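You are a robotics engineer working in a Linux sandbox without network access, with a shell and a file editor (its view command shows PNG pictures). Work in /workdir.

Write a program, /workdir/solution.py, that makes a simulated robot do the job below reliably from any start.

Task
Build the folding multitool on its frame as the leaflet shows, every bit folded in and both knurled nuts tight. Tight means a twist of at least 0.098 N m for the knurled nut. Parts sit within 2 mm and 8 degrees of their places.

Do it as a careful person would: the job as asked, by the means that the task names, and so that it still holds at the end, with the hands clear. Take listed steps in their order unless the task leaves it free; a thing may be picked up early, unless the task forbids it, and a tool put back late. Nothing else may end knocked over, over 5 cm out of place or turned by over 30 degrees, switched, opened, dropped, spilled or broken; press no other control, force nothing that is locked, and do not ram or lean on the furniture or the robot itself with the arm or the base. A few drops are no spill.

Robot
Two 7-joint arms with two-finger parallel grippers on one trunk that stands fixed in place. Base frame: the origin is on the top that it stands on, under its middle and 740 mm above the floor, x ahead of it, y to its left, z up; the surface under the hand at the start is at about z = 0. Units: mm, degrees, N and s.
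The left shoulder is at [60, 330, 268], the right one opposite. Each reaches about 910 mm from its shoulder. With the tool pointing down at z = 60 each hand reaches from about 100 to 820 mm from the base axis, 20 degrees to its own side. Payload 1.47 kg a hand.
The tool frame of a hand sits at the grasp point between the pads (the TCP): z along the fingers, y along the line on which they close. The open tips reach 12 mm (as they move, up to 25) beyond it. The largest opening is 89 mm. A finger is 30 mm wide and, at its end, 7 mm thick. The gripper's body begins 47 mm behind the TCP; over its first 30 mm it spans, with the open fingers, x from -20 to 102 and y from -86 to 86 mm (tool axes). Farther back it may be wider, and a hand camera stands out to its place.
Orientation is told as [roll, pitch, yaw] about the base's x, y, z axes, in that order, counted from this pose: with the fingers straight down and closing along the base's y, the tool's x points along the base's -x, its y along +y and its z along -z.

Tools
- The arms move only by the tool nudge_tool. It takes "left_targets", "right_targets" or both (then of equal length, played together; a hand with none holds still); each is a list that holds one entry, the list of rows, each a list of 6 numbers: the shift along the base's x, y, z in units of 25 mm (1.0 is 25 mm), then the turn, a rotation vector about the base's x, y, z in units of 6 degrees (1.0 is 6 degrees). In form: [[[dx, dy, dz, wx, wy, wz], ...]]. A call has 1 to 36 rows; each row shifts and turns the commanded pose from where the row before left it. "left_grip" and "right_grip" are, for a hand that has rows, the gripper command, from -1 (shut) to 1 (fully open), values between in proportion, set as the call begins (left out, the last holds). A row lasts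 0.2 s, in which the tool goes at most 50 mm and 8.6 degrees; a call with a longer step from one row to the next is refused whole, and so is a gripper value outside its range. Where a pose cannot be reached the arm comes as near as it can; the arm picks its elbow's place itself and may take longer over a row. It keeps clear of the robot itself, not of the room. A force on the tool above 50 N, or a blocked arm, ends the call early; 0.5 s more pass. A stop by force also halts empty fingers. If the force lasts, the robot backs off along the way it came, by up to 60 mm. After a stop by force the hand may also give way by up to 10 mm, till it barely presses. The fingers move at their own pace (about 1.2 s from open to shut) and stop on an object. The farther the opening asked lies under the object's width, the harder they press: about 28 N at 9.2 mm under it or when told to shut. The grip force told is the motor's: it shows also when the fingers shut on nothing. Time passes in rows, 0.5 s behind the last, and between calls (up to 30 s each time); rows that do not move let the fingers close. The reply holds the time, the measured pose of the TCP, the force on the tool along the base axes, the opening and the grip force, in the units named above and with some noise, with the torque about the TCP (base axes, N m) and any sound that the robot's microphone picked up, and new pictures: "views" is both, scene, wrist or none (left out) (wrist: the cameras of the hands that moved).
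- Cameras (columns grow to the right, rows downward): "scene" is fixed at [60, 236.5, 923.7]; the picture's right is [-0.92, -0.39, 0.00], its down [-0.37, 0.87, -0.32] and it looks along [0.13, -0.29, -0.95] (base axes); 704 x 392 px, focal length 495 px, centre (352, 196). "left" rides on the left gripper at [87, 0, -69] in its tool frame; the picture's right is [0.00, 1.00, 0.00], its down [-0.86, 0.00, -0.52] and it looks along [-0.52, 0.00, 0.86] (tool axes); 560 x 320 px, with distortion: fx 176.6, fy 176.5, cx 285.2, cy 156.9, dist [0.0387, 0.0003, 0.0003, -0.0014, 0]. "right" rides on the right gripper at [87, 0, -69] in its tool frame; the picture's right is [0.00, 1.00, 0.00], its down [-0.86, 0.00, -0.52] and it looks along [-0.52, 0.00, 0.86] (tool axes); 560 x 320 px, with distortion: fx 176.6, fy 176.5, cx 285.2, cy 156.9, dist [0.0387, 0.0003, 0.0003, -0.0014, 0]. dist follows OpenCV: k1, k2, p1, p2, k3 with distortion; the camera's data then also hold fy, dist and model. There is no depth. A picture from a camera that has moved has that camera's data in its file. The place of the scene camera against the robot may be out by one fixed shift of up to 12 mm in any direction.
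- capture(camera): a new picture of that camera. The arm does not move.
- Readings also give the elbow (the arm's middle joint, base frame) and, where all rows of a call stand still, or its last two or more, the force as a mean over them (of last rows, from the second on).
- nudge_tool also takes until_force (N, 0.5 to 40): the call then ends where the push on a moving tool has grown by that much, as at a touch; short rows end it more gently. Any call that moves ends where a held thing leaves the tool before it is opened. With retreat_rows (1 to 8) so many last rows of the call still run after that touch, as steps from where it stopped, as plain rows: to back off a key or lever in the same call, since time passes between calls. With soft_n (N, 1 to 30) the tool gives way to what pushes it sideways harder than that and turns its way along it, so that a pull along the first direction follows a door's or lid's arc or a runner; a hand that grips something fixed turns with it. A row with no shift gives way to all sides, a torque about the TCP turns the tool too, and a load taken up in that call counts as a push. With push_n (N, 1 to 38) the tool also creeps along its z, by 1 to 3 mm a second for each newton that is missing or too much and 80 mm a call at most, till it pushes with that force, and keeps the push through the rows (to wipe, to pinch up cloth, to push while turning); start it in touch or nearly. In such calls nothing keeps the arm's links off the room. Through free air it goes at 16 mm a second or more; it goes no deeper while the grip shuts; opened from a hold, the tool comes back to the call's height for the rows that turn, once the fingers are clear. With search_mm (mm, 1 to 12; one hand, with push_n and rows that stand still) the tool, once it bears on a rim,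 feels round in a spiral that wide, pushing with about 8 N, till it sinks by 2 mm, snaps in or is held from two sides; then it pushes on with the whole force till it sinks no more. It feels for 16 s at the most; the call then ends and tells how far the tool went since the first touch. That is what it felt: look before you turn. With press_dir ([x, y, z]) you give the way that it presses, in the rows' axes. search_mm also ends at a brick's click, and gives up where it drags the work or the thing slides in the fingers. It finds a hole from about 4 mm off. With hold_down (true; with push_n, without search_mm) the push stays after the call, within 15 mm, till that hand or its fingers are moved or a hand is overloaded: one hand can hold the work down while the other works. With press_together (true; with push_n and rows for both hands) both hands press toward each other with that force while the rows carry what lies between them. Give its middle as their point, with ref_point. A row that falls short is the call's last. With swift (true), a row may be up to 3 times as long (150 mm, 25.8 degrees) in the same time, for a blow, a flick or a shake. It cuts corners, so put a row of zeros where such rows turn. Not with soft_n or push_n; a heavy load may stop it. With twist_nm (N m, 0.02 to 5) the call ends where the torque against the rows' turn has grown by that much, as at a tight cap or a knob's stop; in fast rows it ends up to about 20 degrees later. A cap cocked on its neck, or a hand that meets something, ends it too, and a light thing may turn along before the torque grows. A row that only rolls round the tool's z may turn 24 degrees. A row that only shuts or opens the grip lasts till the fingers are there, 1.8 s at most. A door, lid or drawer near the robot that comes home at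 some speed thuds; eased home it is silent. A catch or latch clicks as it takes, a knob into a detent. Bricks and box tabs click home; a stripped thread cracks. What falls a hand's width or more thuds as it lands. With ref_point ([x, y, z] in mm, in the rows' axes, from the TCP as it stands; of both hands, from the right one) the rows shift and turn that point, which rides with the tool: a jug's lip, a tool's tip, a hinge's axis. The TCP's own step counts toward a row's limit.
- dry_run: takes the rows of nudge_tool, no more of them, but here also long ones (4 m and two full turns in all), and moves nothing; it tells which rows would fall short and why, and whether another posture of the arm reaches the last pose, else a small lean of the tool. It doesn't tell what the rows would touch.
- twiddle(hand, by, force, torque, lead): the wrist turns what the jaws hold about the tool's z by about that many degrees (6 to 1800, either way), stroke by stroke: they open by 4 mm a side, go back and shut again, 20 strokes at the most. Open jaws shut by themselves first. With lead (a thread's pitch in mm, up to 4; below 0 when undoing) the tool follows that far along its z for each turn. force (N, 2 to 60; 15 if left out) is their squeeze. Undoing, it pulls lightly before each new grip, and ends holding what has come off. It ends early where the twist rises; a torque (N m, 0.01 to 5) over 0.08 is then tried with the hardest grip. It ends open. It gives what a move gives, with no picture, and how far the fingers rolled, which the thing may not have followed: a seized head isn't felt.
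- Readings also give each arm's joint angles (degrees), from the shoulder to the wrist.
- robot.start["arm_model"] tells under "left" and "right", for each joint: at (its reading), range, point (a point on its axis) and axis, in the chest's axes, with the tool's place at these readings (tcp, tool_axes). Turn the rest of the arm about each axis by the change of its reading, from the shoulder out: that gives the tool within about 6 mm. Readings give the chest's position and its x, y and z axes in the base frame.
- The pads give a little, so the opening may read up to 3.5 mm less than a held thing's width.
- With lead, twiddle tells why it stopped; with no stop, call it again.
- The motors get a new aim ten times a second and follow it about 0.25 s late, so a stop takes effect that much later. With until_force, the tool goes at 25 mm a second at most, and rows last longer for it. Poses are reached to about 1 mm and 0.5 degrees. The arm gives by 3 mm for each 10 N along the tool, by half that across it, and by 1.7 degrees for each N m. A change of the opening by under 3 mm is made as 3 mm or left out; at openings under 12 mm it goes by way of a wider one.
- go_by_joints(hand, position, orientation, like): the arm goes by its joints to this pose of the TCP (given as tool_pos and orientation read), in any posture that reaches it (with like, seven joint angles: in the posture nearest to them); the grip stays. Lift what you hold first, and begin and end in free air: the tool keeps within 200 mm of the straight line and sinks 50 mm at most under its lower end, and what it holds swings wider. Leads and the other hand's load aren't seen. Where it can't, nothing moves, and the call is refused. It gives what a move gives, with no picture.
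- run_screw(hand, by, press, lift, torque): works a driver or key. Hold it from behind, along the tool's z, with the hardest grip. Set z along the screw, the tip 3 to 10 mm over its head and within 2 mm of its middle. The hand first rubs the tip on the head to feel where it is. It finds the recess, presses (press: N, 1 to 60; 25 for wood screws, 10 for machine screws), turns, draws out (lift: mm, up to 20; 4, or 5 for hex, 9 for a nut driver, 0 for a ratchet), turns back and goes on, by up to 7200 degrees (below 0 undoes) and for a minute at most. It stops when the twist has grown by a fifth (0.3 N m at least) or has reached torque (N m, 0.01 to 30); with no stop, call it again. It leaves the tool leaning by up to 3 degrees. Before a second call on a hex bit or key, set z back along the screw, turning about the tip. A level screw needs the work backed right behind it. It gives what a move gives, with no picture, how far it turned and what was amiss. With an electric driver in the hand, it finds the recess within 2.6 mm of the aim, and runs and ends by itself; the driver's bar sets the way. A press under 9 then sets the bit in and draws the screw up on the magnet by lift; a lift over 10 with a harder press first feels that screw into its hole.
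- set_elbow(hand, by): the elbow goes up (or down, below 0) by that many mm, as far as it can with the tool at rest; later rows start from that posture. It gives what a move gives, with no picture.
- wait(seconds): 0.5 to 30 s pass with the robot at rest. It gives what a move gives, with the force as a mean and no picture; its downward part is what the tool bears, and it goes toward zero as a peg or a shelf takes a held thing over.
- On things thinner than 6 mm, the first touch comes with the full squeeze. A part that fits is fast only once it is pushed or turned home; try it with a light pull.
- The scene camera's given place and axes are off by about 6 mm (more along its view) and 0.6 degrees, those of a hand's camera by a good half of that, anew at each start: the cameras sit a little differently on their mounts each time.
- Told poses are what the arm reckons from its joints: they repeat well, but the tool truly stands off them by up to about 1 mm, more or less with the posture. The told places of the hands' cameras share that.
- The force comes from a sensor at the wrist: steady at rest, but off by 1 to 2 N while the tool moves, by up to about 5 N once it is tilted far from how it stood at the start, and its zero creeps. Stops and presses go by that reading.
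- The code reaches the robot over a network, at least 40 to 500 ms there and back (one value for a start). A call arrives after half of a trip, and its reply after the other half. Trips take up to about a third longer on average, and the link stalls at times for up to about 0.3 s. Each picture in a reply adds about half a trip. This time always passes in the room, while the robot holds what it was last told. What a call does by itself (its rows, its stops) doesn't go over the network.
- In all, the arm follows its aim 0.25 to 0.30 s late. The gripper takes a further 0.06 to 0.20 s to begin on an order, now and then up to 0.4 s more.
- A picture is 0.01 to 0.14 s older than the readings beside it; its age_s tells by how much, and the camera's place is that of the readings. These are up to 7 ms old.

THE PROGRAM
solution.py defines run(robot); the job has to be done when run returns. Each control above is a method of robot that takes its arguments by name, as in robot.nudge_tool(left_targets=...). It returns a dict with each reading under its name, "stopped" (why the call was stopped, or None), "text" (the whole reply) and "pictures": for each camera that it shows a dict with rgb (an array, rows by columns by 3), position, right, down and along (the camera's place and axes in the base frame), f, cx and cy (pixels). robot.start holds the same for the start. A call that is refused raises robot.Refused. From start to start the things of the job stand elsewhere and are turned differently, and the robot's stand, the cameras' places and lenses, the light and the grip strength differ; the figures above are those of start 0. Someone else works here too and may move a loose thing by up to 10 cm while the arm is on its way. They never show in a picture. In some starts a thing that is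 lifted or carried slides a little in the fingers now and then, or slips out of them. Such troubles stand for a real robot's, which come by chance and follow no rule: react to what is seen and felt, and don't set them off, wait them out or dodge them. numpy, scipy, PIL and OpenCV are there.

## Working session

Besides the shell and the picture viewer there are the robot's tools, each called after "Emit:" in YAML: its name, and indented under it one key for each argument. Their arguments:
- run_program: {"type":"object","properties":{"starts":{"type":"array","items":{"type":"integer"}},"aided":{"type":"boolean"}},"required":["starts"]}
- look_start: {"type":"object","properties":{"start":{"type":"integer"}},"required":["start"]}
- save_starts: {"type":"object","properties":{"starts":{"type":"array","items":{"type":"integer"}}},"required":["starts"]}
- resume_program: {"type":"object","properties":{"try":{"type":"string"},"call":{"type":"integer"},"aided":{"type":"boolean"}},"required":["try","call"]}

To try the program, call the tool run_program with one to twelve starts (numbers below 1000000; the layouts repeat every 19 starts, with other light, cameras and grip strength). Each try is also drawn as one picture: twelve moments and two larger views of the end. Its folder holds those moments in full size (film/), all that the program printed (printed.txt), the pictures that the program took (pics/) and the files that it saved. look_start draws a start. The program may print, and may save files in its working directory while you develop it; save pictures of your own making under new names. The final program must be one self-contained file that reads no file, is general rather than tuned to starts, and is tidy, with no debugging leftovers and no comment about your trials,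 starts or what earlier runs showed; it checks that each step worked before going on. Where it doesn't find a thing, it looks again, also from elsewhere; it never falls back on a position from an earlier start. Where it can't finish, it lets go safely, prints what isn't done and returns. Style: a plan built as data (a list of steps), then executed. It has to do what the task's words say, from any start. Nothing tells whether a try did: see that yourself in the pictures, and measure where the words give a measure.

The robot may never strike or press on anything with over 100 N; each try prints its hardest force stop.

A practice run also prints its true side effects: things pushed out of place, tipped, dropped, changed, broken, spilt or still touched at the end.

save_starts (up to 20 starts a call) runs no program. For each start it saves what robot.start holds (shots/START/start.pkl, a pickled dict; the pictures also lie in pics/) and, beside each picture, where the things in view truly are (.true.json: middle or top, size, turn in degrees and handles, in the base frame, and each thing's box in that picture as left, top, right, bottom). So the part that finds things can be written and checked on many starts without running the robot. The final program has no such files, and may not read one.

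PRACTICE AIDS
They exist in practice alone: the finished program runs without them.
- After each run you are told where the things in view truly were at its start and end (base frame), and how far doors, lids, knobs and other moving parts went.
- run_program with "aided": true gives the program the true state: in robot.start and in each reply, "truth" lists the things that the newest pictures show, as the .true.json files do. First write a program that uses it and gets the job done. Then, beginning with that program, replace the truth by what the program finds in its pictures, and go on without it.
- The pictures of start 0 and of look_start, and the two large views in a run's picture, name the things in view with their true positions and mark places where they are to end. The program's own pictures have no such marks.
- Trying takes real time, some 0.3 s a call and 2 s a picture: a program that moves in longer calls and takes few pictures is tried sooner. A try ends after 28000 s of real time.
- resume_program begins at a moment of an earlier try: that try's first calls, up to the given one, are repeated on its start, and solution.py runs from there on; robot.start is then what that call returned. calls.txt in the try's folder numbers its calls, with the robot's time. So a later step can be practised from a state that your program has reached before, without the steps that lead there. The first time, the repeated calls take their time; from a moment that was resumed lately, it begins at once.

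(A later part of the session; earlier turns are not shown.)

```bash
cd /workdir; wc -l src/*.py; ls runs | tail -8; cat dev/build.sh
```

```text
   92 src/10_base.py
  137 src/20_view.py
  247 src/30_shape.py
  262 src/40_arm.py
  195 src/50_bench.py
  586 src/60_job.py
   74 src/70_plan.py
 1593 total
041_start113
041_start96
041_start97
041_start99
042_start101
043_start104
044_start104
045_start101
#!/bin/bash
cd /workdir; cat src/*.py > /tmp/sol.py
for f in "$@"; do cat dev/$f.py >> /tmp/sol.py; done
python3 -m py_compile /tmp/sol.py && cp /tmp/sol.py solution.py; python3 -m pyflakes /tmp/sol.py 2>/dev/null | grep -v "redefinition"
```

```bash
cd /workdir; cat src/60_job.py
```

```text
# ---------------------------------------------------------------- the skills

LEFT, RIGHT = 1, -1
LAYER = 5.0
SEATED, TIGHT, HARDEST = 0.06, 0.11, 0.16  # a nut's twists in N m; the task asks for 0.098
LEAN_BACK, LEAN_FORWARD, TOPPLE = 55.0, -20.0, 35.0  # a hand's pitches and its roll for turning a thing over

# Where a camera stands (x, y) and which way its hand is turned, to look over the table.
LOOKOUTS = {'right': [(290, 150, -90), (290, -50, -90), (290, -230, -90)], 'left': [(290, 100, 90), (290, 280, 90)]}
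SECOND_LOOKOUTS = {'right': [(350, -100, 90), (350, -330, 90), (230, 60, 0), (230, -130, 0)],
                   'left': [(350, 100, -90), (350, 330, -90), (230, 170, 0)]}
# Views of the holder that tell how a camera sits on its hand: turn, height, distance short of the holder.
CALIBRATION_VIEWS = [(0, CLEAR, -37), (0, CLEAR, 55), (0, 130, 90), (90, 130, 50), (90, CLEAR, 0), (180, 130, 90),
                     (180, CLEAR, 55), (180, CLEAR, -37)]

Grasp = namedtuple('Grasp', 'cost hand pose gap width proper room')


def alike(grasp, other, within=8):
    return (other is not None and grasp.hand is other.hand and apart(grasp.pose.origin, other.pose.origin) < within
            and abs(grasp.pose.spin - other.pose.spin) < 10 and abs(grasp.pose.tilt - other.pose.tilt) < 10)


class Job:
    def __init__(self, robot):
        self.robot, self.bench = robot, Bench()
        self.hands = [Hand(robot, 'right'), Hand(robot, 'left')]
        self.active = None
        self.planned, self.failed = None, []  # the grasp under way, and those that came to nothing
        self.bad_places = []  # where laying the held thing down has failed
        self.middle = None  # the hand that has squared the bits up, and its pose then
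        self.nuts = {}  # for each post that has a nut on it: the hand that turns it, and its place

    # ------------------------------------------------------------ getting about

    def route(self, hand, goal, gap):
        """A way to the goal that passes over everything and that the arm can follow, or None."""
        if self.active not in (None, hand):
            self.park(self.active)
        *climb, start = hand.way_up()
        end = hand.aloft(goal)
        nearest, height = min(CRAMPED, hand.outreach(start), hand.outreach(end)) - 10, max(start.origin[2], end.origin[2])
        hubs = [[lifted(place, height)] for place in ((300, 0), (240, -hand.side * 130), (300, hand.side * 300))]
        for vias in ([], *hubs):
            way = [start, *(Pose(via, pose.spin, pose.lean) for via in vias for pose in (start, end)), end, goal]
            if all(self.bench.admits(pose, gap) and hand.outreach(pose) > nearest for pose in waypoints(way, 30, 15)[1:]):
                hindrance = hand.hindrance(*climb, *way)
                if not hindrance:
                    return climb + way
                if 'no clear posture' in hindrance:
                    break
        return None

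    def travel(self, hand, goal, gap=None):
        way = self.route(hand, goal, gap or hand.gap)
        if way is None:
            self.park(hand)
            way = self.route(hand, goal, gap or hand.gap)
        if way is None:
            raise Trouble(f'the {hand.name} arm finds no way to {goal.origin.round()}')
        self.active = hand
        hand.sweep(way[:-1], gap)
        hand.move(goal, step=25, gap=gap)

    def park(self, hand):
        rest = Pose((350, hand.side * 400, 170), hand.side * 135)
        self.active = hand
        hand.sweep(self.route(hand, rest, hand.gap) or [*hand.way_up(), rest])
        self.active = None

    def unwind(self, hand):
        if abs(hand.joints[2]) > 90:
            self.travel(hand, Pose((350, -hand.side * 70, 170), hand.side * 90))
            hand.unwind_shoulder()

    def get_ready(self):
        """Have both hands empty and both arms in an easy posture."""
        for hand in self.hands:
            if hand.load:
                self.lay_down(hand)
            self.unwind(hand)

    def idle_hand(self):
        """The hand that is at work, with nothing in it."""
        self.get_ready()
        return self.active or self.hands[0]

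    def withdraw(self):
        for hand in reversed(self.hands):
            self.park(hand)

    # ------------------------------------------------------------ looking

    def overlook(self, hand, x, y, yaw):
        self.travel(hand, hand.looking_at((x, y), yaw, 170))
        if not hand.load and hand.gap < WIDE_OPEN - 3:
            hand.grip(WIDE_OPEN)
        return hand.look()

    def find_holder(self, hand):
        for x, y, yaw in [(290, y, hand.side * 90) for y in -hand.side * np.array([130, 40, 220, -50, -140])]:
            view = self.overlook(hand, x, y, yaw)
            for _, frame in HOLDER.spot(view, lifted((x, y), HOLDER_TOP), 300)[:5]:
                frame = HOLDER.search([frame.turned(angle) for angle in range(-6, 7, 2)], disc(9, 1.5), [view])
                frame = HOLDER.fit(frame, [view], (0, 1, 2, 5))
                corners = view.project(frame.outer(lattice((-60, 60), (-20, 20))))
                if HOLDER.merit(frame, [view])[0] > 0.65 and view.shows(corners).all():
                    self.bench.holder = Frame.level(lifted(frame.origin, HOLDER_TOP), frame.yaw % 180)
                    return
        if self.bench.holder is None:
            raise Trouble('the frame and its holder are not to be seen')

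    def calibrate_camera(self, hand):
        holder, views = self.bench.holder, []
        for angle, z, back in CALIBRATION_VIEWS:
            yaw = holder.yaw + (0 if hand.side > 0 else 180) + hand.side * angle
            self.travel(hand, hand.looking_at(holder.origin, yaw, z, back), WIDE_OPEN)
            views.append(hand.look())
        mount, holder = calibrate(views, holder)
        if np.sort([HOLDER.merit(holder, [view])[0] for view in views])[1] < 0.52:
            raise Trouble(f'the views of the {hand.name} camera do not agree')
        hand.mount, self.bench.holder = mount, holder

    def survey(self, lookouts):
        hands = sorted(self.hands, key=lambda hand: hand is not self.active)
        return [self.overlook(hand, *place) for hand in hands for place in lookouts[hand.name]]

    def get_bearings(self):
        """Find the holder, learn how the cameras sit and note where the parts lie."""
        views = []
        for hand in self.hands:
            hand.mount, hand.board_colour = np.zeros(6), None
            self.find_holder(hand)
            self.calibrate_camera(hand)
            views += [self.overlook(hand, *place) for place in LOOKOUTS[hand.name]]
        self.bench.take_stock(views, KINDS.values())

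    def find(self, kind):
        """The loose thing to try next for a part of this kind, looking again and from elsewhere if none is known."""
        views = []
        for lookouts, least in ((LOOKOUTS, 0.45), (SECOND_LOOKOUTS, 0.45), (None, 0.0)):
            things = [thing for thing in self.bench.likely(kind) if thing.score > least]
            if things:
                return min(things, key=lambda thing: apart(thing.frame.origin, self.bench.holder.origin))
            if lookouts:
                views += self.survey(lookouts)
                self.bench.take_stock(views, [kind])
        raise Trouble(f'no {kind.name} is to be seen')

    def viewpoints(self, thing, grasp):
        """Poses near a grasp that show the thing from above and from the side."""
        hand, hover = grasp.hand, grasp.hand.aloft(grasp.pose)
        yaw, back, pitch = hover.spin, 26 if thing.kind.shape.period else 0, 0
        if hover.tilt > 1:
            yaw, back, pitch = bearing(hover.axes[:, 2]), -15, 12
        for angle, more in ((0, 0), (0, 30), (25, 0), (-25, 0), *product((45, -45, 90, -90, 135, -135, 180), [0])):
            above = hand.aloft(hand.looking_at(thing.frame.origin, yaw + angle, CLEAR, back + more, pitch))
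            if hand.outreach(above) > min(CRAMPED, hand.outreach(hover)) and self.route(hand, above, grasp.gap):
                return above, hover
        return hover.drawn_back(30), hover

    def inspect(self, thing, grasp):
        """Measure a thing and its neighbours with the hand that is to take it."""
        hand, place, views = grasp.hand, thing.frame.origin, []
        for pose in self.viewpoints(thing, grasp):
            self.travel(hand, pose, grasp.gap)
            views.append(hand.look())
        if not self.bench.measure(thing, views):
            self.bench.dismiss(thing)
            raise Trouble(f'the {thing.kind.name} is not where it was seen')
        for kind in KINDS.values():
            for other in self.bench.likely(kind):
                if other is not thing and other.score < 1 and apart(other.body(), place).min() < 32:
                    self.bench.measure(other, views)

    # ------------------------------------------------------------ picking up and laying down

    def stances(self, thing):
        """Ways to set the fingers: (yaw, pitch, where the thing's waist comes on the pads, extra cost).

        The hand leans to turn a thing over or to get at one near the robot; it then takes it at the pads' lowest corner.
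        """
        shape, place = thing.shape, thing.frame.origin
        column = min(COLUMNS, key=lambda column: apart(column, place))
        cramped = apart(column, place) < 200
        anyway = (bearing(place - column) if cramped else self.bench.holder.yaw) + np.arange(0, 360, 15)
        yaws = [(thing.frame.yaw + 180, 0), (thing.frame.yaw, 3 * (shape.period == 360))] if shape.period else product(anyway, [0])

        def leaning(pitch, cost, shy=0.0):
            from_corner = [-np.sign(pitch) * shy, 0, shape.thick - shape.waist - 0.8]
            return pitch, [15 * np.sign(pitch), 0, 0] + turn([0, -pitch, 0]) @ from_corner, cost

        if shape.up[2] < 0:
            ways = [leaning(LEAN_BACK, 0), (0, (0, 0, 2.5), 30)]
        elif shape.up[2] == 0:
            ways = [(0, (x, 0, 3.5), 10 - x) for x in (10, 0)]
        else:
            depths = (1.9,) if shape is NUT else (shape.waist + 0.5, shape.waist - 1.2)
            ways = [(0, (x, 0, depth), abs(x) / 3 - depth) for x, depth in product((0, -6, 6, -11, 11), depths)]
        if cramped:
            shy = 3.4 if shape.thick > 10 else 0.0
            ways += [leaning(pitch, 8 + abs(pitch) / 10 + 10 * (shape.up[2] <= 0), shy) for pitch in (-20, -32, 40, 55)]
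        weight = 8 if shape.up[2] == 0 else 1
        return [(yaw, pitch, pad, weight * twist + cost) for (yaw, twist), (pitch, pad, cost) in product(yaws, ways)]

    def grasps(self, thing, before):
        """All ways to take a thing, each with its cost."""
        place, shape = thing.frame.origin, thing.shape
        obstacles = self.bench.obstacles(but=thing)
        obstacles = obstacles[apart(obstacles, place) < 200]
        for (x, width), (yaw, pitch, pad, cost), spare in product(thing.kind.holds, self.stances(thing), (11, 6)):
            waist, gap = thing.frame.outer([x, 0, -shape.waist]), width + spare
            pose = Pose.pitched(waist, yaw, pitch)
            pose = pose.shifted(-pose.axes @ pad)
            lift = max(0, self.bench.ground(waist) + 0.8 - pose.outer(hand_hull(gap))[:, 2].min())
            pose = pose.shifted(lift * UP)
            if not self.bench.admits(pose, gap):
                continue
            room = clearance(pose.inner(obstacles), gap, width)
            up = pose.seeing(thing.frame).axes @ shape.up
            proper = x == 0 and up[2] > 0.98 and abs(up[0]) < 0.06 and (shape is not NUT or (pad[0] == 0 and lift < 1))
            cost += 2 * max(0, 4 - room) + 60 * (room < 0.8) + 15 * (x != 0) + abs(x) / 20 + 12 / spare + 2 * lift + 6 * (not proper)
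            for hand in self.hands:
                grasp = Grasp(cost, hand, Pose(pose.origin, hand.spin_for(yaw, pose.origin), pose.lean), gap, width, proper, room)
                distance = hand.outreach(pose)
                if distance > CRAMPED - 30:
                    strain = distance / 100 + 15 * (distance < CRAMPED) + abs(grasp.pose.spin - hand.side * 90) / 60
                    habit = 15 * sum(alike(grasp, other) for other in self.failed) - 3 * alike(grasp, before, 30)
                    yield grasp._replace(cost=cost + strain + habit + (hand is not self.active))

    def choose_grasp(self, thing, before=None):
        refused = set()
        for grasp in sorted(self.grasps(thing, before), key=lambda grasp: grasp.cost):
            posture = grasp.hand, round(grasp.pose.spin), round(grasp.pose.tilt)
            if posture not in refused and self.route(grasp.hand, grasp.pose, grasp.gap):
                self.planned = grasp
                return grasp
            refused.add(posture)
        self.bench.dismiss(thing)
        raise Trouble(f'the {thing.kind.name} lies out of reach')

    def approach(self, kind):
        """Find a part and hover over it. Gives the thing and the way to take it."""
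        thing = self.find(kind)
        grasp = self.choose_grasp(thing)
        for _ in range(3):
            self.inspect(thing, grasp)
            before, grasp = grasp, self.choose_grasp(thing, grasp)
            if grasp.hand is before.hand and abs(grasp.pose.spin - before.pose.spin) < 35:
                break
        return thing, grasp

    def take(self, thing, grasp):
        hand, pose, name = grasp.hand, grasp.pose, thing.kind.name
        short = pose.inner(thing.body())[:, 2].max() + 5
        self.travel(hand, hand.aloft(pose), grasp.gap)
        touched = hand.move(pose.drawn_back(short + 2), step=5, touch=6) or hand.close_in(pose, short, 0, 5)
        if pose.inner(hand.pose.origin)[2] > (1.5 if touched else 3):
            raise Trouble(f'the fingers do not get down beside the {name}')
        if touched:
            hand.move(hand.aim.shifted(1.0 * UP))
        hand.grip(0)
        if hand.gap < 2:
            raise Trouble(f'the fingers missed the {name}')
        seat = hand.pose.seeing(thing.frame)
        if grasp.proper:
            seat = Frame.level(seat.outer(-thing.shape.waist * UP) * [1, 0, 1] + thing.shape.waist * UP, seat.yaw)
        if hand.move(hand.aim.drawn_back(3), step=1.5, touch=6) and hand.gap > 2:
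            self.bench.dismiss(thing)
            raise Trouble(f'what was taken for the {name} does not lift')
        hand.load = Thing(thing.kind, seat, shape=thing.shape)
        self.bench.remove(thing)
        hand.rise()
        self.planned = None

    def pick(self, kind):
        """Take a part so that it sits right for fitting; one that does not is first laid down in the open."""
        for _ in range(7):
            self.get_ready()
            thing, grasp = self.approach(kind)
            self.take(thing, grasp)
            if grasp.proper and abs(grasp.hand.gap - grasp.width) < 1.8:
                return grasp.hand
            self.lay_down(grasp.hand)
        raise Trouble(f'the {kind.name} does not sit right in the fingers')

    def let_go(self, hand):
        """Open the fingers, a little higher if they have touched, since their tips reach out as they open."""
        if not hand.on_aim:
            hand.move(hand.aim.shifted(1.2 * UP))
        hand.load = None
        hand.grip(min(hand.gap + 8, WIDE_OPEN))
        hand.rise()

    def resting_poses(self, hand):
        """Poses that set the held thing down in the open, turned as far toward the right way up as the hand can lean.

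        A thing that is held by its faces has stood on edge; the hand also rolls then, so that it falls flat.
        """
        held = hand.load
        up = held.frame.axes @ held.shape.up
        askew = np.degrees(np.arctan2(up[0], up[2]))
        pitch = wrap(180 - askew) if abs(askew) > 150 else np.clip(-askew, LEAN_FORWARD, LEAN_BACK)
        roll, drop = (TOPPLE, 3.4) if abs(hand.gap - held.kind.shape.thick) < 1.5 else (0, 1.2)
        body, obstacles = held.body(), self.bench.obstacles()
        for place, angle in product(self.bench.free_places()[:20], (0, 180, 45 * hand.side, -45 * hand.side)):
            yaw = self.bench.holder.yaw + 90 - hand.side * 90 + angle
            pose = Pose(place, hand.spin_for(yaw, place), pitch * heading(yaw + 90) + roll * heading(yaw))
            pose = pose.shifted(lifted(place - pose.outer((body.min(0) + body.max(0)) / 2), hand.overhang(pose) + drop))
            untried = all(apart(pose.origin, other) > 25 for other in self.bad_places)
            if untried and clearance(pose.inner(obstacles), hand.gap + 8, 0) > 5:
                yield pose

    def lay_down(self, hand):
        self.unwind(hand)
        held = hand.load
        pose = next((pose for pose in self.resting_poses(hand) if self.route(hand, pose, hand.gap)), None)
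        if pose is None:
            raise Trouble(f'there is no room to lay the {held.kind.name} down')
        self.bad_places.append(pose.origin)
        self.travel(hand, pose.shifted(8 * UP))
        hand.move(pose, step=1.0, touch=3)
        self.bad_places.clear()
        lying = hand.pose.carrying(held.frame)
        up = lying.axes @ held.shape.up
        shape = min(held.kind.shapes, key=lambda shape: abs(shape.up[2] - up[2]))
        frame = Frame.level(lifted(lying.origin, BOARD_TOP + shape.thick), lying.yaw if shape.up[2] else bearing(up))
        self.bench.loose.append(Thing(held.kind, frame, 2.0, shape))
        self.let_go(hand)

    # ------------------------------------------------------------ fitting

    def sight_post(self, hand, side, yaw):
        """Look at a post from straight above. Gives its tip and the view."""
        for _ in range(2):
            self.travel(hand, hand.looking_at(self.bench.post(side), yaw))
            view = hand.look()
            holder = HOLDER.search([self.bench.holder], disc(4, 0.8), [view])
            guess = Frame.level(self.bench.post(side) + holder.origin - self.bench.holder.origin, 0)
            post = POST.fit(POST.search([guess], disc(2, 0.4), [view]), [view], (0, 1))
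            if HOLDER.merit(holder, [view])[0] > 0.35:
                if apart(holder.origin, self.bench.holder.origin) > 1.5:
                    self.bench.holder = holder
                return post.origin, view
            self.find_holder(hand)
        raise Trouble('the post is not where it was')

    def check_seat(self, hand, view):
        """See that the held part has not slid in the fingers."""
        held = hand.load
        expected = hand.pose.carrying(held.frame)
        turns = [expected.turned(angle) for angle in (range(-9, 10, 3) if held.shape.period == 360 else [0])]
        near, far = (held.shape.search(turns, np.outer(np.arange(-span, span + 0.1, 0.4), hand.pose.axes[:, 0]), [view])
                     for span in (1.2, 8))
        if held.shape.merit(far, [view])[0] > held.shape.merit(near, [view])[0] + 0.1:
            raise Trouble(f'the {held.kind.name} has slid in the fingers')
        seen = held.shape.fit(near, [view], (0, 1, 5) if held.shape.period else (0, 1))
        if held.shape.period == 360:
            held.frame = held.frame.turned(expected.seeing(seen).yaw)
        return seen

    def aim_at_post(self, hand, side):
        """The pose that has the held part's foot on the tip of its post (side 0: of both), or the empty fingers' tips."""
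        held = hand.load

        def hand_yaw(axis):
            if held and held.shape.period == 360:
                return axis + 90 + 90 * side - held.frame.yaw
            return axis + 90 - 90 * hand.side

        tips = []
        for post in [side] if side else [-hand.side, hand.side]:
            tip, view = self.sight_post(hand, post, hand_yaw(self.bench.holder.yaw))
            if held:
                self.check_seat(hand, view)
            tips.append(tip)
        axis = self.bench.holder.yaw if side else bearing((tips[1] - tips[0]) * hand.side)
        pose = Pose(np.mean(tips, 0), hand.spin_for(hand_yaw(axis), tips[0]))
        return pose.shifted(-pose.axes @ held.frame.outer(-held.shape.thick * UP)) if held else pose

    def lower_onto_post(self, hand, side, depth):
        """Lower the held part till it is that far down the post. Gives the pose at the tip and the force in free air."""
        for _ in range(3):
            pose = self.aim_at_post(hand, side)
            self.travel(hand, pose.drawn_back(6))
            unloaded = hand.sideways_force()
            hand.close_in(pose, 6, -5, 5)
            hand.work_down(pose.origin[2] - depth - 0.9)
            if hand.pose.origin[2] < pose.origin[2] - depth + 0.2:
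                return pose, unloaded
            hand.move(hand.aim.shifted(5 * UP), step=2.5)
        raise Trouble(f'the {hand.load.kind.name} does not go onto the post')

    def feel_height(self, hand, pose, gap, lowest):
        """Come down with the finger tips that far apart; gives the height at which they touch."""
        self.travel(hand, pose.at_height(CLEAR), gap)
        hand.close_in(pose.at_height(lowest), CLEAR - lowest, 0, 5)
        height = hand.pose.origin[2]
        hand.rise()
        return height

    def slide_home(self, hand, z, unloaded):
        """Slide the held part down its post and let go of it just short of the height z of the finger tips."""
        hand.work_down(z + 5, 1.6)
        hand.work_down(z + 1.2)
        if hand.pose.origin[2] > z + 3:
            raise Trouble(f'the {hand.load.kind.name} jams on the post')
        if hand.pose.origin[2] < z + 0.7 or not hand.on_aim:
            hand.move(hand.aim.at_height(z + 1.4))
        hand.ease(unloaded)
        self.let_go(hand)

    def thread(self, name, side, level):
        """Put a part on its post and slide it down to its level."""
        kind, foot = KINDS[name], HOLDER_TOP + level * LAYER
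        hand = self.pick(kind)
        try:
            pose, unloaded = self.lower_onto_post(hand, side, 3)
            self.slide_home(hand, pose.origin[2] + foot - POST_TOP, unloaded)
        except Dropped:
            if apart(hand.pose.origin, self.bench.post(side)) > 15:
                raise
            hand.load = None
            hand.rise()
            top = self.feel_height(hand, self.aim_at_post(hand, side), 8.5, foot + 1)
            if abs(top - foot - kind.shape.thick) > 1.5:
                raise
        self.bench.missing[kind] -= 1
        self.bench.stack_top = foot + kind.shape.thick

    def sight_bit(self, hand, shape, folded):
        """The frame of the topmost bit, which is near the given one if it is folded in."""
        self.travel(hand, hand.looking_at(self.bench.holder.origin, hand.aim.spin, back=30), 25)
        view = hand.look()
        for turns in (range(-24, 25), range(-180, 180, 2)):
            frames = [folded.turned(angle).moved([0, 0, 0, 0, droop, 0]) for angle in turns for droop in (0, 5)]
            seen = shape.fit(shape.search(frames, disc(1.2, 0.6), [view]), [view])
            if shape.merit(seen, [view])[0] > 0.35:
                return seen
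        raise Trouble('the bit is not to be seen on its post')

    def straighten(self, name, side):
        """See that the topmost bit points at the other post; else lift it a little, so that its tip is free, and swing it in."""
        hand, kind = self.idle_hand(), KINDS[name]
        folded = Frame.level(lifted(self.bench.post(side), self.bench.stack_top), self.bench.holder.yaw + 90 + 90 * side)
        seen = self.sight_bit(hand, kind.shape, folded)
        skew = wrap(seen.yaw - folded.yaw)
        if abs(skew) < 2.8:
            return
        place = lifted(seen.origin, self.bench.stack_top - LAYER + 1.2)
        pose = Pose(place, hand.spin_for(self.bench.holder.yaw + 90 - 90 * hand.side, place) + skew)
        self.travel(hand, pose.at_height(CLEAR), 25)
        unloaded = hand.sideways_force()
        if hand.close_in(pose, CLEAR - place[2], 0, 5):
            raise Trouble(f'the fingers met something beside the {name}')
        hand.grip(0)
        hand.move(hand.aim.shifted(5 * UP), step=1.0, touch=10)
        hand.move(Pose(hand.aim.origin, hand.aim.spin - skew))
        hand.work_down(place[2] + 0.6)
        hand.ease(unloaded)
        self.let_go(hand)
        if abs(wrap(self.sight_bit(hand, kind.shape, folded).yaw - folded.yaw)) > 2.8:
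            raise Trouble(f'the {name} is not folded in')

    def pinch(self, hand, pose):
        """Shut the fingers on the stack from both sides. Gives the gap that is left."""
        self.travel(hand, pose.drawn_back(self.bench.stack_top + 6 - pose.origin[2]), 60)
        if hand.move(pose, step=2, touch=5):
            raise Trouble('something lies beside the bits')
        hand.grip(0)
        gap = hand.gap
        self.let_go(hand)
        return gap

    def fold_in(self):
        """Square the bits up between the fingers."""
        hand = self.idle_hand()
        self.middle = hand, self.aim_at_post(hand, 0).at_height(HOLDER_TOP + 2)
        if self.pinch(*self.middle) > 8:
            raise Trouble('a bit sticks out')

    def tuck_in(self, edge):
        """Push the bits back under the plate. Where the hand leans out over an edge, its finger gets in beneath it."""
        self.get_ready()
        hand, pose = self.middle
        if edge:
            lean = -30 * edge * self.bench.holder.axes[:, 0]
            pose = Pose(lifted(pose.origin, self.bench.stack_top - PLATE.thick / 2), pose.spin, lean).drawn_back(-7.5)
        if self.pinch(hand, pose) > 17.5:
            raise Trouble('a bit does not go under the plate')

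    def start_nut(self, side):
        """Set a nut on a post and give it its first turns."""
        kind = KINDS['nut']
        hand = self.pick(kind)
        post = self.lower_onto_post(hand, side, 1.0)[0].carrying(hand.load.frame).origin
        hand.load = None
        self.nuts[side] = hand, post
        self.bench.missing[kind] -= 1
        hand.twiddle(540, SEATED)
        self.let_go(hand)

    def straddle_nut(self, hand, post, z):
        pose = Pose(lifted(post, z), hand.spin_for(self.bench.holder.yaw + 90 - 90 * hand.side, post))
        self.travel(hand, pose.at_height(CLEAR), 26)
        if hand.close_in(pose, CLEAR - z, 0, 5):
            raise Trouble('the fingers meet something beside the nut')

    def turn_nut(self, side, z, angle, twist):
        """Turn a nut, beginning with the finger tips at the height z. The hand settles on the nut, which tells its place."""
        hand, post = self.nuts[side]
        hand.move(Pose(lifted(post, z), hand.aim.spin), step=3)
        stop = hand.twiddle(angle, twist)
        self.nuts[side] = hand, (post + hand.pose.origin) / 2
        return stop

    def nut_height(self, side):
        """How far a nut stands above its seat, by touch."""
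        hand, post = self.nuts[side]
        proud = self.feel_height(hand, Pose(post, hand.aim.spin), 0.1, POST_TOP + 1) - self.bench.stack_top - NUT.thick
        if proud < -1.8:
            del self.nuts[side]
            self.bench.missing[KINDS['nut']] += 1
            raise Dropped(KINDS['nut'])
        return proud

    def tighten(self, side):
        """Run a nut down, turn it as hard as the fingers can, and test its twist and its height."""
        def resists(angle, twist):
            return 'torque' in self.turn_nut(side, self.bench.stack_top + 2.2 + THREAD_PITCH * angle / 360, angle, twist)

        if side not in self.nuts:
            self.start_nut(side)
        hand, post = self.nuts[side]
        self.straddle_nut(hand, post, self.bench.stack_top + 4)
        tight = any(resists(540, SEATED) for _ in range(6))
        if tight:
            resists(90, HARDEST)
            tight = resists(45, TIGHT)
        self.let_go(hand)
        if self.nut_height(side) > 1.5 or not tight:
            raise Trouble('the nut does not come tight')

    def slacken(self, side):
        """Undo a nut a little, so that the bits on its post turn freely."""
        if side in self.nuts:
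            hand, post = self.nuts[side]
            self.straddle_nut(hand, post, self.bench.stack_top + 2.2)
            hand.grip(0)
            if abs(hand.gap - KINDS['nut'].holds[0][1]) > 3:
                raise Trouble('the fingers missed the nut')
            hand.move(Pose(hand.aim.origin, hand.aim.spin + 135))
            self.let_go(hand)

    def check_bits(self):
        """See from above that no bit shows beside the plate. What glare feigns in one view is gone in the other."""
        hand, holder = self.idle_hand(), self.bench.holder

        def shows(edge, back):
            self.travel(hand, hand.looking_at(holder.outer([0, 7 * edge, 0]), holder.yaw + 90 - 90 * hand.side, back=back), 25)
            return protrusion(hand.look(), holder, edge, self.bench.stack_top - PLATE.thick - LAYER / 2) > 1.0

        if any(shows(edge, 22) and shows(edge, 38) for edge in (-1, 1)):
            raise Unfolded('a bit sticks out beside the plate')

    # ------------------------------------------------------------ mending

    def recover(self, trouble):
        """Leave the working hand empty and clear of everything."""
        hand = self.active
        if self.planned:
            self.failed.append(self.planned)
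            self.planned = None
        if hand is None:
            return
        if isinstance(trouble, Dropped):
            hand.load = None
            hand.rise()
            self.bench.take_stock(self.survey(LOOKOUTS), [trouble.kind])
        elif hand.load:
            hand.rise()
            self.lay_down(hand)
        else:
            self.let_go(hand)
```

```bash
cd /workdir; cat src/10_base.py src/40_arm.py src/70_plan.py
```

```text
from collections import namedtuple
from functools import cached_property
from itertools import product

import cv2
import numpy as np
from numpy.lib.stride_tricks import sliding_window_view
from scipy.ndimage import median_filter
from scipy.optimize import least_squares
from scipy.spatial.transform import Rotation

# Lengths are in mm, angles in degrees, places in the robot's base frame.
UP = np.array([0.0, 0.0, 1.0])


# ---------------------------------------------------------------- geometry

def turn(vector):
    return Rotation.from_rotvec(np.array(vector, float), degrees=True).as_matrix()


def rotvec(matrix):
    return Rotation.from_matrix(matrix).as_rotvec(degrees=True)


def wrap(angle, period=360.0):
    return (angle + period / 2) % period - period / 2


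def heading(yaw):
    return np.array([np.cos(np.radians(yaw)), np.sin(np.radians(yaw)), 0.0])


def bearing(vector):
    return float(np.degrees(np.arctan2(vector[1], vector[0])))


def apart(a, b):
    """Distance between places, seen from above."""
    return np.linalg.norm((np.asarray(a) - np.asarray(b))[..., :2], axis=-1)


def lifted(place, z):
    return np.array([place[0], place[1], z], float)


def lattice(xs, ys):
    return np.stack(np.meshgrid(xs, ys, [0.0], indexing='ij'), -1)[:, :, 0]


def disc(radius, step):
    span = step * np.arange(-(radius // step), radius // step + 1)
    points = lattice(span, span).reshape(-1, 3)
    return points[apart(points, 0) <= radius + step / 2]


class Frame:
    """A place and an attitude."""

    def __init__(self, origin, axes):
        self.origin, self.axes = np.array(origin, float), axes

    @classmethod
    def level(cls, origin, yaw):
        return cls(origin, turn(UP * yaw))

    @property
    def yaw(self):
        return bearing(self.axes[:, 0])

    @property
    def tilt(self):
        return float(np.degrees(np.arccos(np.clip(self.axes[2, 2], -1, 1))))

    def outer(self, points):
        return self.origin + np.asarray(points, float) @ self.axes.T

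    def inner(self, points):
        return (np.asarray(points, float) - self.origin) @ self.axes

    def moved(self, by):
        """Shifted by by[:3] and turned by by[3:], both in the frame's own axes."""
        return Frame(self.outer(by[:3]), self.axes @ turn(by[3:]))

    def turned(self, angle):
        return self.moved([0, 0, 0, 0, 0, angle])

    def carrying(self, other):
        return Frame(self.outer(other.origin), self.axes @ other.axes)

    def seeing(self, other):
        return Frame(self.inner(other.origin), self.axes.T @ other.axes)


# ---------------------------------------------------------------- the hands

TIP = 25.2  # how far the shut finger tips reach beyond the TCP
CAMERA = np.array([-87.0, 0.0, 94.0])  # where a hand carries its camera
WIDE_OPEN = 89.0
THREAD_PITCH = 0.8
CRAMPED = 210.0  # nearer to its foot than this, an arm has to swing its elbow out
CLEAR = 76.0  # finger tips and what they hold pass over the posts at this height
ARM_FEET = {'left': np.array([60.0, 330.0, 0.0]), 'right': np.array([60.0, -330.0, 0.0])}
COLUMNS = [np.zeros(3), *ARM_FEET.values()]  # where the robot's trunk and arms stand on the table


class Trouble(Exception):
    """A step went wrong in a way that another try may mend."""


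class Dropped(Trouble):
    """The held part has left the fingers."""

    def __init__(self, kind):
        super().__init__(f'the {kind.name} slipped out of the fingers')
        self.kind = kind


class Unfolded(Trouble):
    """A bit has swung out under the plate."""


class Pose(Frame):
    """A hand's pose, at its finger tips: x points away from its camera, y is the closing line, z runs up the fingers.

    The spin is the yaw as the wrist has it, so it may lie beyond half a turn. The lean is a rotation vector.
    """

    def __init__(self, tip, spin, lean=(0.0, 0.0, 0.0)):
        self.spin, self.lean = float(spin), np.array(lean, float)
        super().__init__(tip, turn(lean) @ turn(UP * spin))

    @classmethod
    def pitched(cls, tip, spin, pitch):
        """Leaning over the finger tips, away from the camera if the pitch is above 0."""
        return cls(tip, spin, pitch * heading(spin + 90))

    def shifted(self, by):
        return Pose(self.origin + by, self.spin, self.lean)

    def at_height(self, z):
        return self.shifted(UP * (z - self.origin[2]))

    def drawn_back(self, by):
        return self.shifted(by * self.axes[:, 2])

    def toward(self, other, share):
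        pairs = (self.origin, other.origin), (self.spin, other.spin), (self.lean, other.lean)
        return Pose(*(a + (b - a) * share for a, b in pairs))


def hand_hull(gap):
    """Outermost points of a hand: finger tips, finger links, the box on its back and its camera."""
    return np.array([[x, side * y, z] for side in (-1, 1) for xs, y, z in (
        ((-15, 15), gap / 2 + 7, 0), ((-15, 15), 55 + gap / 3, 68), ((57,), 30, 105), ((-106,), 22, 80)) for x in xs])


def waypoints(poses, step, swing):
    way = list(poses[:1])
    for a, b in zip(poses, poses[1:]):
        angle = abs(b.spin - a.spin) + np.linalg.norm(b.lean - a.lean)
        count = int(np.ceil(max(np.linalg.norm(b.origin - a.origin) / step, angle / swing)))
        way += [a.toward(b, (i + 1) / count) for i in range(count)]
    return way


def rows_along(way):
    return [[*map(float, (b.outer(TIP * UP) - a.outer(TIP * UP)) / 25), *map(float, rotvec(b.axes @ a.axes.T) / 6)]
            for a, b in zip(way, way[1:])]


class Hand:
    """One arm. Rows go on from the commanded pose, the aim; the measured pose scatters round it."""

    def __init__(self, robot, name):
        self.robot, self.name, self.side = robot, name, 1 if name == 'left' else -1
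        self.mount, self.board_colour = np.zeros(6), None
        self.load = None
        self.read(robot.start)
        self.camera = self.pose.seeing(camera_frame(robot.start['pictures'][name]))

    def spin_for(self, yaw, place, wrist=0.0):
        """The spin with this yaw at which the last joint comes nearest to the given angle."""
        near = bearing(place - ARM_FEET[self.name]) + self.side * (wrist + 170)
        return near + wrap(yaw - near)

    def read(self, reply, aim=None):
        axes = Rotation.from_euler('xyz', reply[f'{self.name}_orientation'], degrees=True).as_matrix()
        hinge = np.cross(UP, axes[:, 2])
        size = np.linalg.norm(hinge)
        lean = hinge / max(size, 1e-9) * np.degrees(np.arctan2(size, axes[2, 2]))
        tcp = np.array(reply[f'{self.name}_tool_pos'], float)
        spin = self.spin_for(rotvec(turn(-lean) @ axes)[2], tcp + 250 * axes[:, 2], reply[f'{self.name}_joint angles'][6])
        self.pose = Pose(tcp - TIP * axes[:, 2], spin, lean)
        self.gap, self.joints = reply[f'{self.name}_finger_gap'], reply[f'{self.name}_joint angles']
        self.force = np.array(reply.get(f'{self.name}_mean force', reply[f'{self.name}_wrist_force']))
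        self.on_aim = aim is not None and not reply.get('stopped') and np.linalg.norm(aim.origin - self.pose.origin) < 2.5
        self.readings = self.readings + 1 if self.on_aim else 1
        self.aim = aim.toward(self.pose, 1 / min(self.readings, 6)) if self.on_aim else self.pose
        return reply.get('stopped')

    def nudge(self, way, gap=None, **options):
        if gap is not None:
            options[f'{self.name}_grip'] = float(np.clip((gap + 0.6) / 45 - 1, -1, 1))
        reply = self.robot.nudge_tool(**{f'{self.name}_targets': [rows_along([self.aim, *way])]}, **options)
        stopped = self.read(reply, None if 'push_n' in options else way[-1])
        if self.load and (self.gap < 2 or 'left the tool' in (stopped or '')):
            raise Dropped(self.load.kind)
        return stopped

    def move(self, *poses, step=40.0, gap=None, touch=None):
        """Go through the poses. With touch (N), stop at a push that hard and tell whether there was one."""
        options = {} if touch is None else {'until_force': touch}
        way = waypoints([self.aim, *poses], step, 8.0)[1:] + [poses[-1]] * (touch is None)
        misses = 0
        while way:
            part, way = way[:28], way[28:]
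            stopped = self.nudge(waypoints([self.aim, part[0]], 45.0, 8.3)[1:-1] + part, gap, **options)
            if stopped and touch is not None:
                return True
            if stopped:
                raise Trouble(f'the {self.name} arm was stopped: {stopped}')
            if not self.on_aim and touch is None:
                misses += 1
                lags = [np.linalg.norm(pose.origin - self.pose.origin) + abs(pose.spin - self.pose.spin) for pose in part]
                if misses < 4:
                    way = part[min(np.argmin(lags) + 1, len(part) - 1):] + way
                elif lags[-1] > 10:
                    raise Trouble(f'the {self.name} arm fell short of its aim')
        return False

    def close_in(self, pose, start, end, touch):
        """Come down the fingers' line from start to end short of a pose. The first stretch is repeated, making up
        for its sideways miss, till it runs true. Tells whether something was touched."""
        for _ in range(5):
            if self.move(pose.drawn_back(start), pose.drawn_back(start - 3.5), step=1.2, touch=touch):
                return True
            miss = apart(pose.inner(self.pose.origin), 0)
            if miss < 0.4:
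                break
            self.aim = self.aim.toward(self.pose, 0.6)
        if miss > 2:
            raise Trouble(f'the {self.name} arm does not get into line')
        return self.move(self.aim.drawn_back(end - pose.inner(self.aim.origin)[2]), step=1.0, touch=touch)

    def work_down(self, z, step=1.0):
        """Take the held part down its post to a height. Where it is held up, it feels round for the way on."""
        resting, stalls = self.force[2], 0
        while stalls < 4 and self.pose.origin[2] > z + 0.6:
            before = self.pose.origin[2]
            if not self.move(self.aim.at_height(z), step=step, touch=8) and self.force[2] < resting + 2.5:
                return
            stalls = stalls + 1 if self.pose.origin[2] > before - 0.4 else 0
            if stalls in (1, 3):
                self.nudge([self.aim] * 2, push_n=8, search_mm=2)

    def sideways_force(self, shift=0.0):
        self.nudge([self.aim.shifted(shift)] * 4)
        return self.force * [1, 1, 0]

    def ease(self, unloaded):
        """Shift till the held part no longer bears sideways on its post, or it would spin as the fingers open."""
        shift = 0.0
        for _ in range(8):
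            push = self.sideways_force(shift) - unloaded
            if np.linalg.norm(push) < 0.5:
                return
            shift = 0.3 * push / np.linalg.norm(push)

    def overhang(self, pose):
        """How far the hand and what it holds hang under the middle of its finger tips."""
        points = hand_hull(self.gap)
        if self.load:
            points = np.concatenate([points, self.load.body()])
        return -(points @ pose.axes[2]).min()

    def outreach(self, pose):
        return apart(pose.outer(285 * UP), ARM_FEET[self.name])

    def aloft(self, pose):
        return pose.drawn_back(max(0, CLEAR + self.overhang(pose) - pose.origin[2]) / pose.axes[2, 2])

    def way_up(self):
        """Poses that lead to the height for travelling: up the fingers' line, veering off if the robot is in the way."""
        top = self.aloft(self.aim)
        if top.origin[2] > self.aim.origin[2] + 1:
            veers = [by * heading(yaw) for by in (25, 60) for yaw in (0, 45, -45, 90, -90)]
            for share, veer in [(1, 0), *product((0.5, 0), veers)]:
                way = [self.aim.toward(top, share), top.shifted(veer)]
                if not self.hindrance(*way):
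                    return way
        return [self.aim]

    def rise(self):
        self.move(self.aim.drawn_back(6), step=3)
        self.move(*self.way_up(), step=25)

    def grip(self, gap):
        stopped = self.nudge([self.aim], gap)
        if stopped:
            raise Trouble(f'the {self.name} fingers were stopped: {stopped}')

    def twiddle(self, angle, twist):
        """Turn a nut that far, or till it resists with that twist (N m). Tells why it stopped."""
        try:
            reply = self.robot.twiddle(hand=self.name, by=angle, force=15, torque=twist, lead=THREAD_PITCH)
        except self.robot.Refused:
            self.read(self.robot.wait(seconds=0.5))
            self.grip(24)
            return ''
        return self.read(reply) or ''

    def hindrance(self, *poses):
        """Why the arm could not go through these poses; empty if it can."""
        rows = rows_along(waypoints([self.aim, *poses], 120.0, 45.0))
        text = self.robot.dry_run(**{f'{self.name}_targets': [rows]})['text'] if rows else ''
        return '' if 'every row is in reach' in text else text

    def look(self):
        picture = self.robot.capture(camera=self.name)['pictures'][self.name]
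        corners = self.pose.outer([[-15, -self.gap / 2, 0], [-15, self.gap / 2, 0]])
        view = View(picture, self.pose.carrying(self.camera), self.mount, self.board_colour, corners)
        self.board_colour = view.board_colour
        return view

    def looking_at(self, place, yaw, z=CLEAR, back=0.0, pitch=0.0):
        """The pose with the camera straight above a place, or that far short of it."""
        tip = lifted(place, z) - ((turn([0, pitch, 0]) @ CAMERA)[0] + back) * heading(yaw)
        return Pose.pitched(tip, self.spin_for(yaw, tip), pitch)

    def change_posture(self, control, **arguments):
        try:
            self.read(control(hand=self.name, **arguments))
        except self.robot.Refused:
            pass

    def keep_elbow_up(self):
        """Left alone, the elbow wanders sideways and down, toward the walls."""
        if abs(np.sin(np.radians(self.joints[1])) * np.sin(np.radians(self.joints[2]))) > 0.28:
            self.change_posture(self.robot.set_elbow, by=300)

    def unwind_shoulder(self):
        """With the upper arm upright, turn the first and third joints against each other till the third is central."""
        self.change_posture(self.robot.go_by_joints, position=self.pose.outer(TIP * UP).tolist(),
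                            orientation=Rotation.from_matrix(self.pose.axes).as_euler('xyz', degrees=True).tolist(),
                            like=[wrap(self.joints[0] + self.joints[2]), 0.0, 0.0, *self.joints[3:]])

    def sweep(self, poses, gap=None):
        """Go through poses in free air, a stretch at a time."""
        way = waypoints([self.aim, *poses], 25.0 if self.load else 40.0, 8.0)[1:]
        count = int(np.ceil(len(way) / 12))
        for i in range(count):
            self.move(*way[i * len(way) // count:(i + 1) * len(way) // count], step=45.0, gap=gap)
            self.keep_elbow_up()


# ---------------------------------------------------------------- the plan

# Nothing can follow a vital step that fails. A check's remedy lists the steps that put right what it finds.
Step = namedtuple('Step', 'words skill arguments vital remedy tries', defaults=[(), True, (), 8])
POSTS = {LEFT: 'left', RIGHT: 'right'}
LEAFLET = [('blue', LEFT), ('green', RIGHT), ('red', LEFT), ('purple', RIGHT), ('orange', LEFT)]  # from the frame up


def make_plan():
    stack, nuts, slacken, tighten = [], [], [], []
    for level, (colour, side) in enumerate(LEAFLET):
        stack += [Step(f'put the {colour} bit on the {POSTS[side]} post', Job.thread, (f'{colour} bit', side, level)),
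                  Step(f'fold the {colour} bit in', Job.straighten, (f'{colour} bit', side)),
                  Step(f'put a spacer on the {POSTS[-side]} post', Job.thread, ('spacer', -side, level))]
    for side, name in POSTS.items():
        slacken += [Step(f'slacken the {name} nut', Job.slacken, (side,), tries=3)]
        tighten += [Step(f'tighten the {name} nut', Job.tighten, (side,), vital=False)]
        nuts += [Step(f'start a nut on the {name} post', Job.start_nut, (side,), vital=False), tighten[-1]]
    tuck_in = [Step('push the bits back under the plate', Job.tuck_in, (edge,), vital=False, tries=2) for edge in (0, -1, 1, 0)]
    check = Step('have every bit folded in under the plate', Job.check_bits, vital=False, remedy=tuck_in, tries=3)
    return [Step('clear the view', Job.withdraw), Step('find the frame and the parts', Job.get_bearings), *stack,
            Step('square the bits up', Job.fold_in),
            Step('put the side plate on both posts', Job.thread, ('plate', 0, len(LEAFLET))), check, *nuts,
            check._replace(words='have every bit still folded in', remedy=[*slacken, *tuck_in, *tighten]),
            Step('take the hands away', Job.withdraw)]


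def attempt(job, action, *arguments):
    """Do something; give the trouble that it met, if any."""
    try:
        action(job, *arguments)
    except (Trouble, job.robot.Refused) as trouble:
        return trouble
    return None


def carry_out(job, step):
    """Try a step till it works. Gives the steps that stay undone."""
    trouble, undone = None, []
    for _ in range(step.tries):
        if isinstance(trouble, Unfolded):
            undone = execute(job, step.remedy)
            if any(other.vital for other in undone):
                break
        trouble = mishap = attempt(job, step.skill, *step.arguments)
        if trouble is None:
            return undone
        print(f'{step.words}: {trouble}')
        while isinstance(mishap := attempt(job, Job.recover, mishap), Dropped):
            print(f'{step.words}: {mishap}')
    return [*undone, step]


def execute(job, steps):
    """Carry out steps in their order. Gives those that stay undone."""
    undone = []
    for index, step in enumerate(steps):
        undone += carry_out(job, step)
        if any(other.vital for other in undone):
            return undone + steps[index + 1:]
    return undone


def run(robot):
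    job = Job(robot)
    undone = execute(job, make_plan())
    if undone:
        attempt(job, Job.get_ready)
        attempt(job, Job.withdraw)
        print('Not done: ' + '; '.join(dict.fromkeys(step.words for step in undone)))
    else:
        print('The multitool is built, with every bit folded in and both nuts tight.')
```

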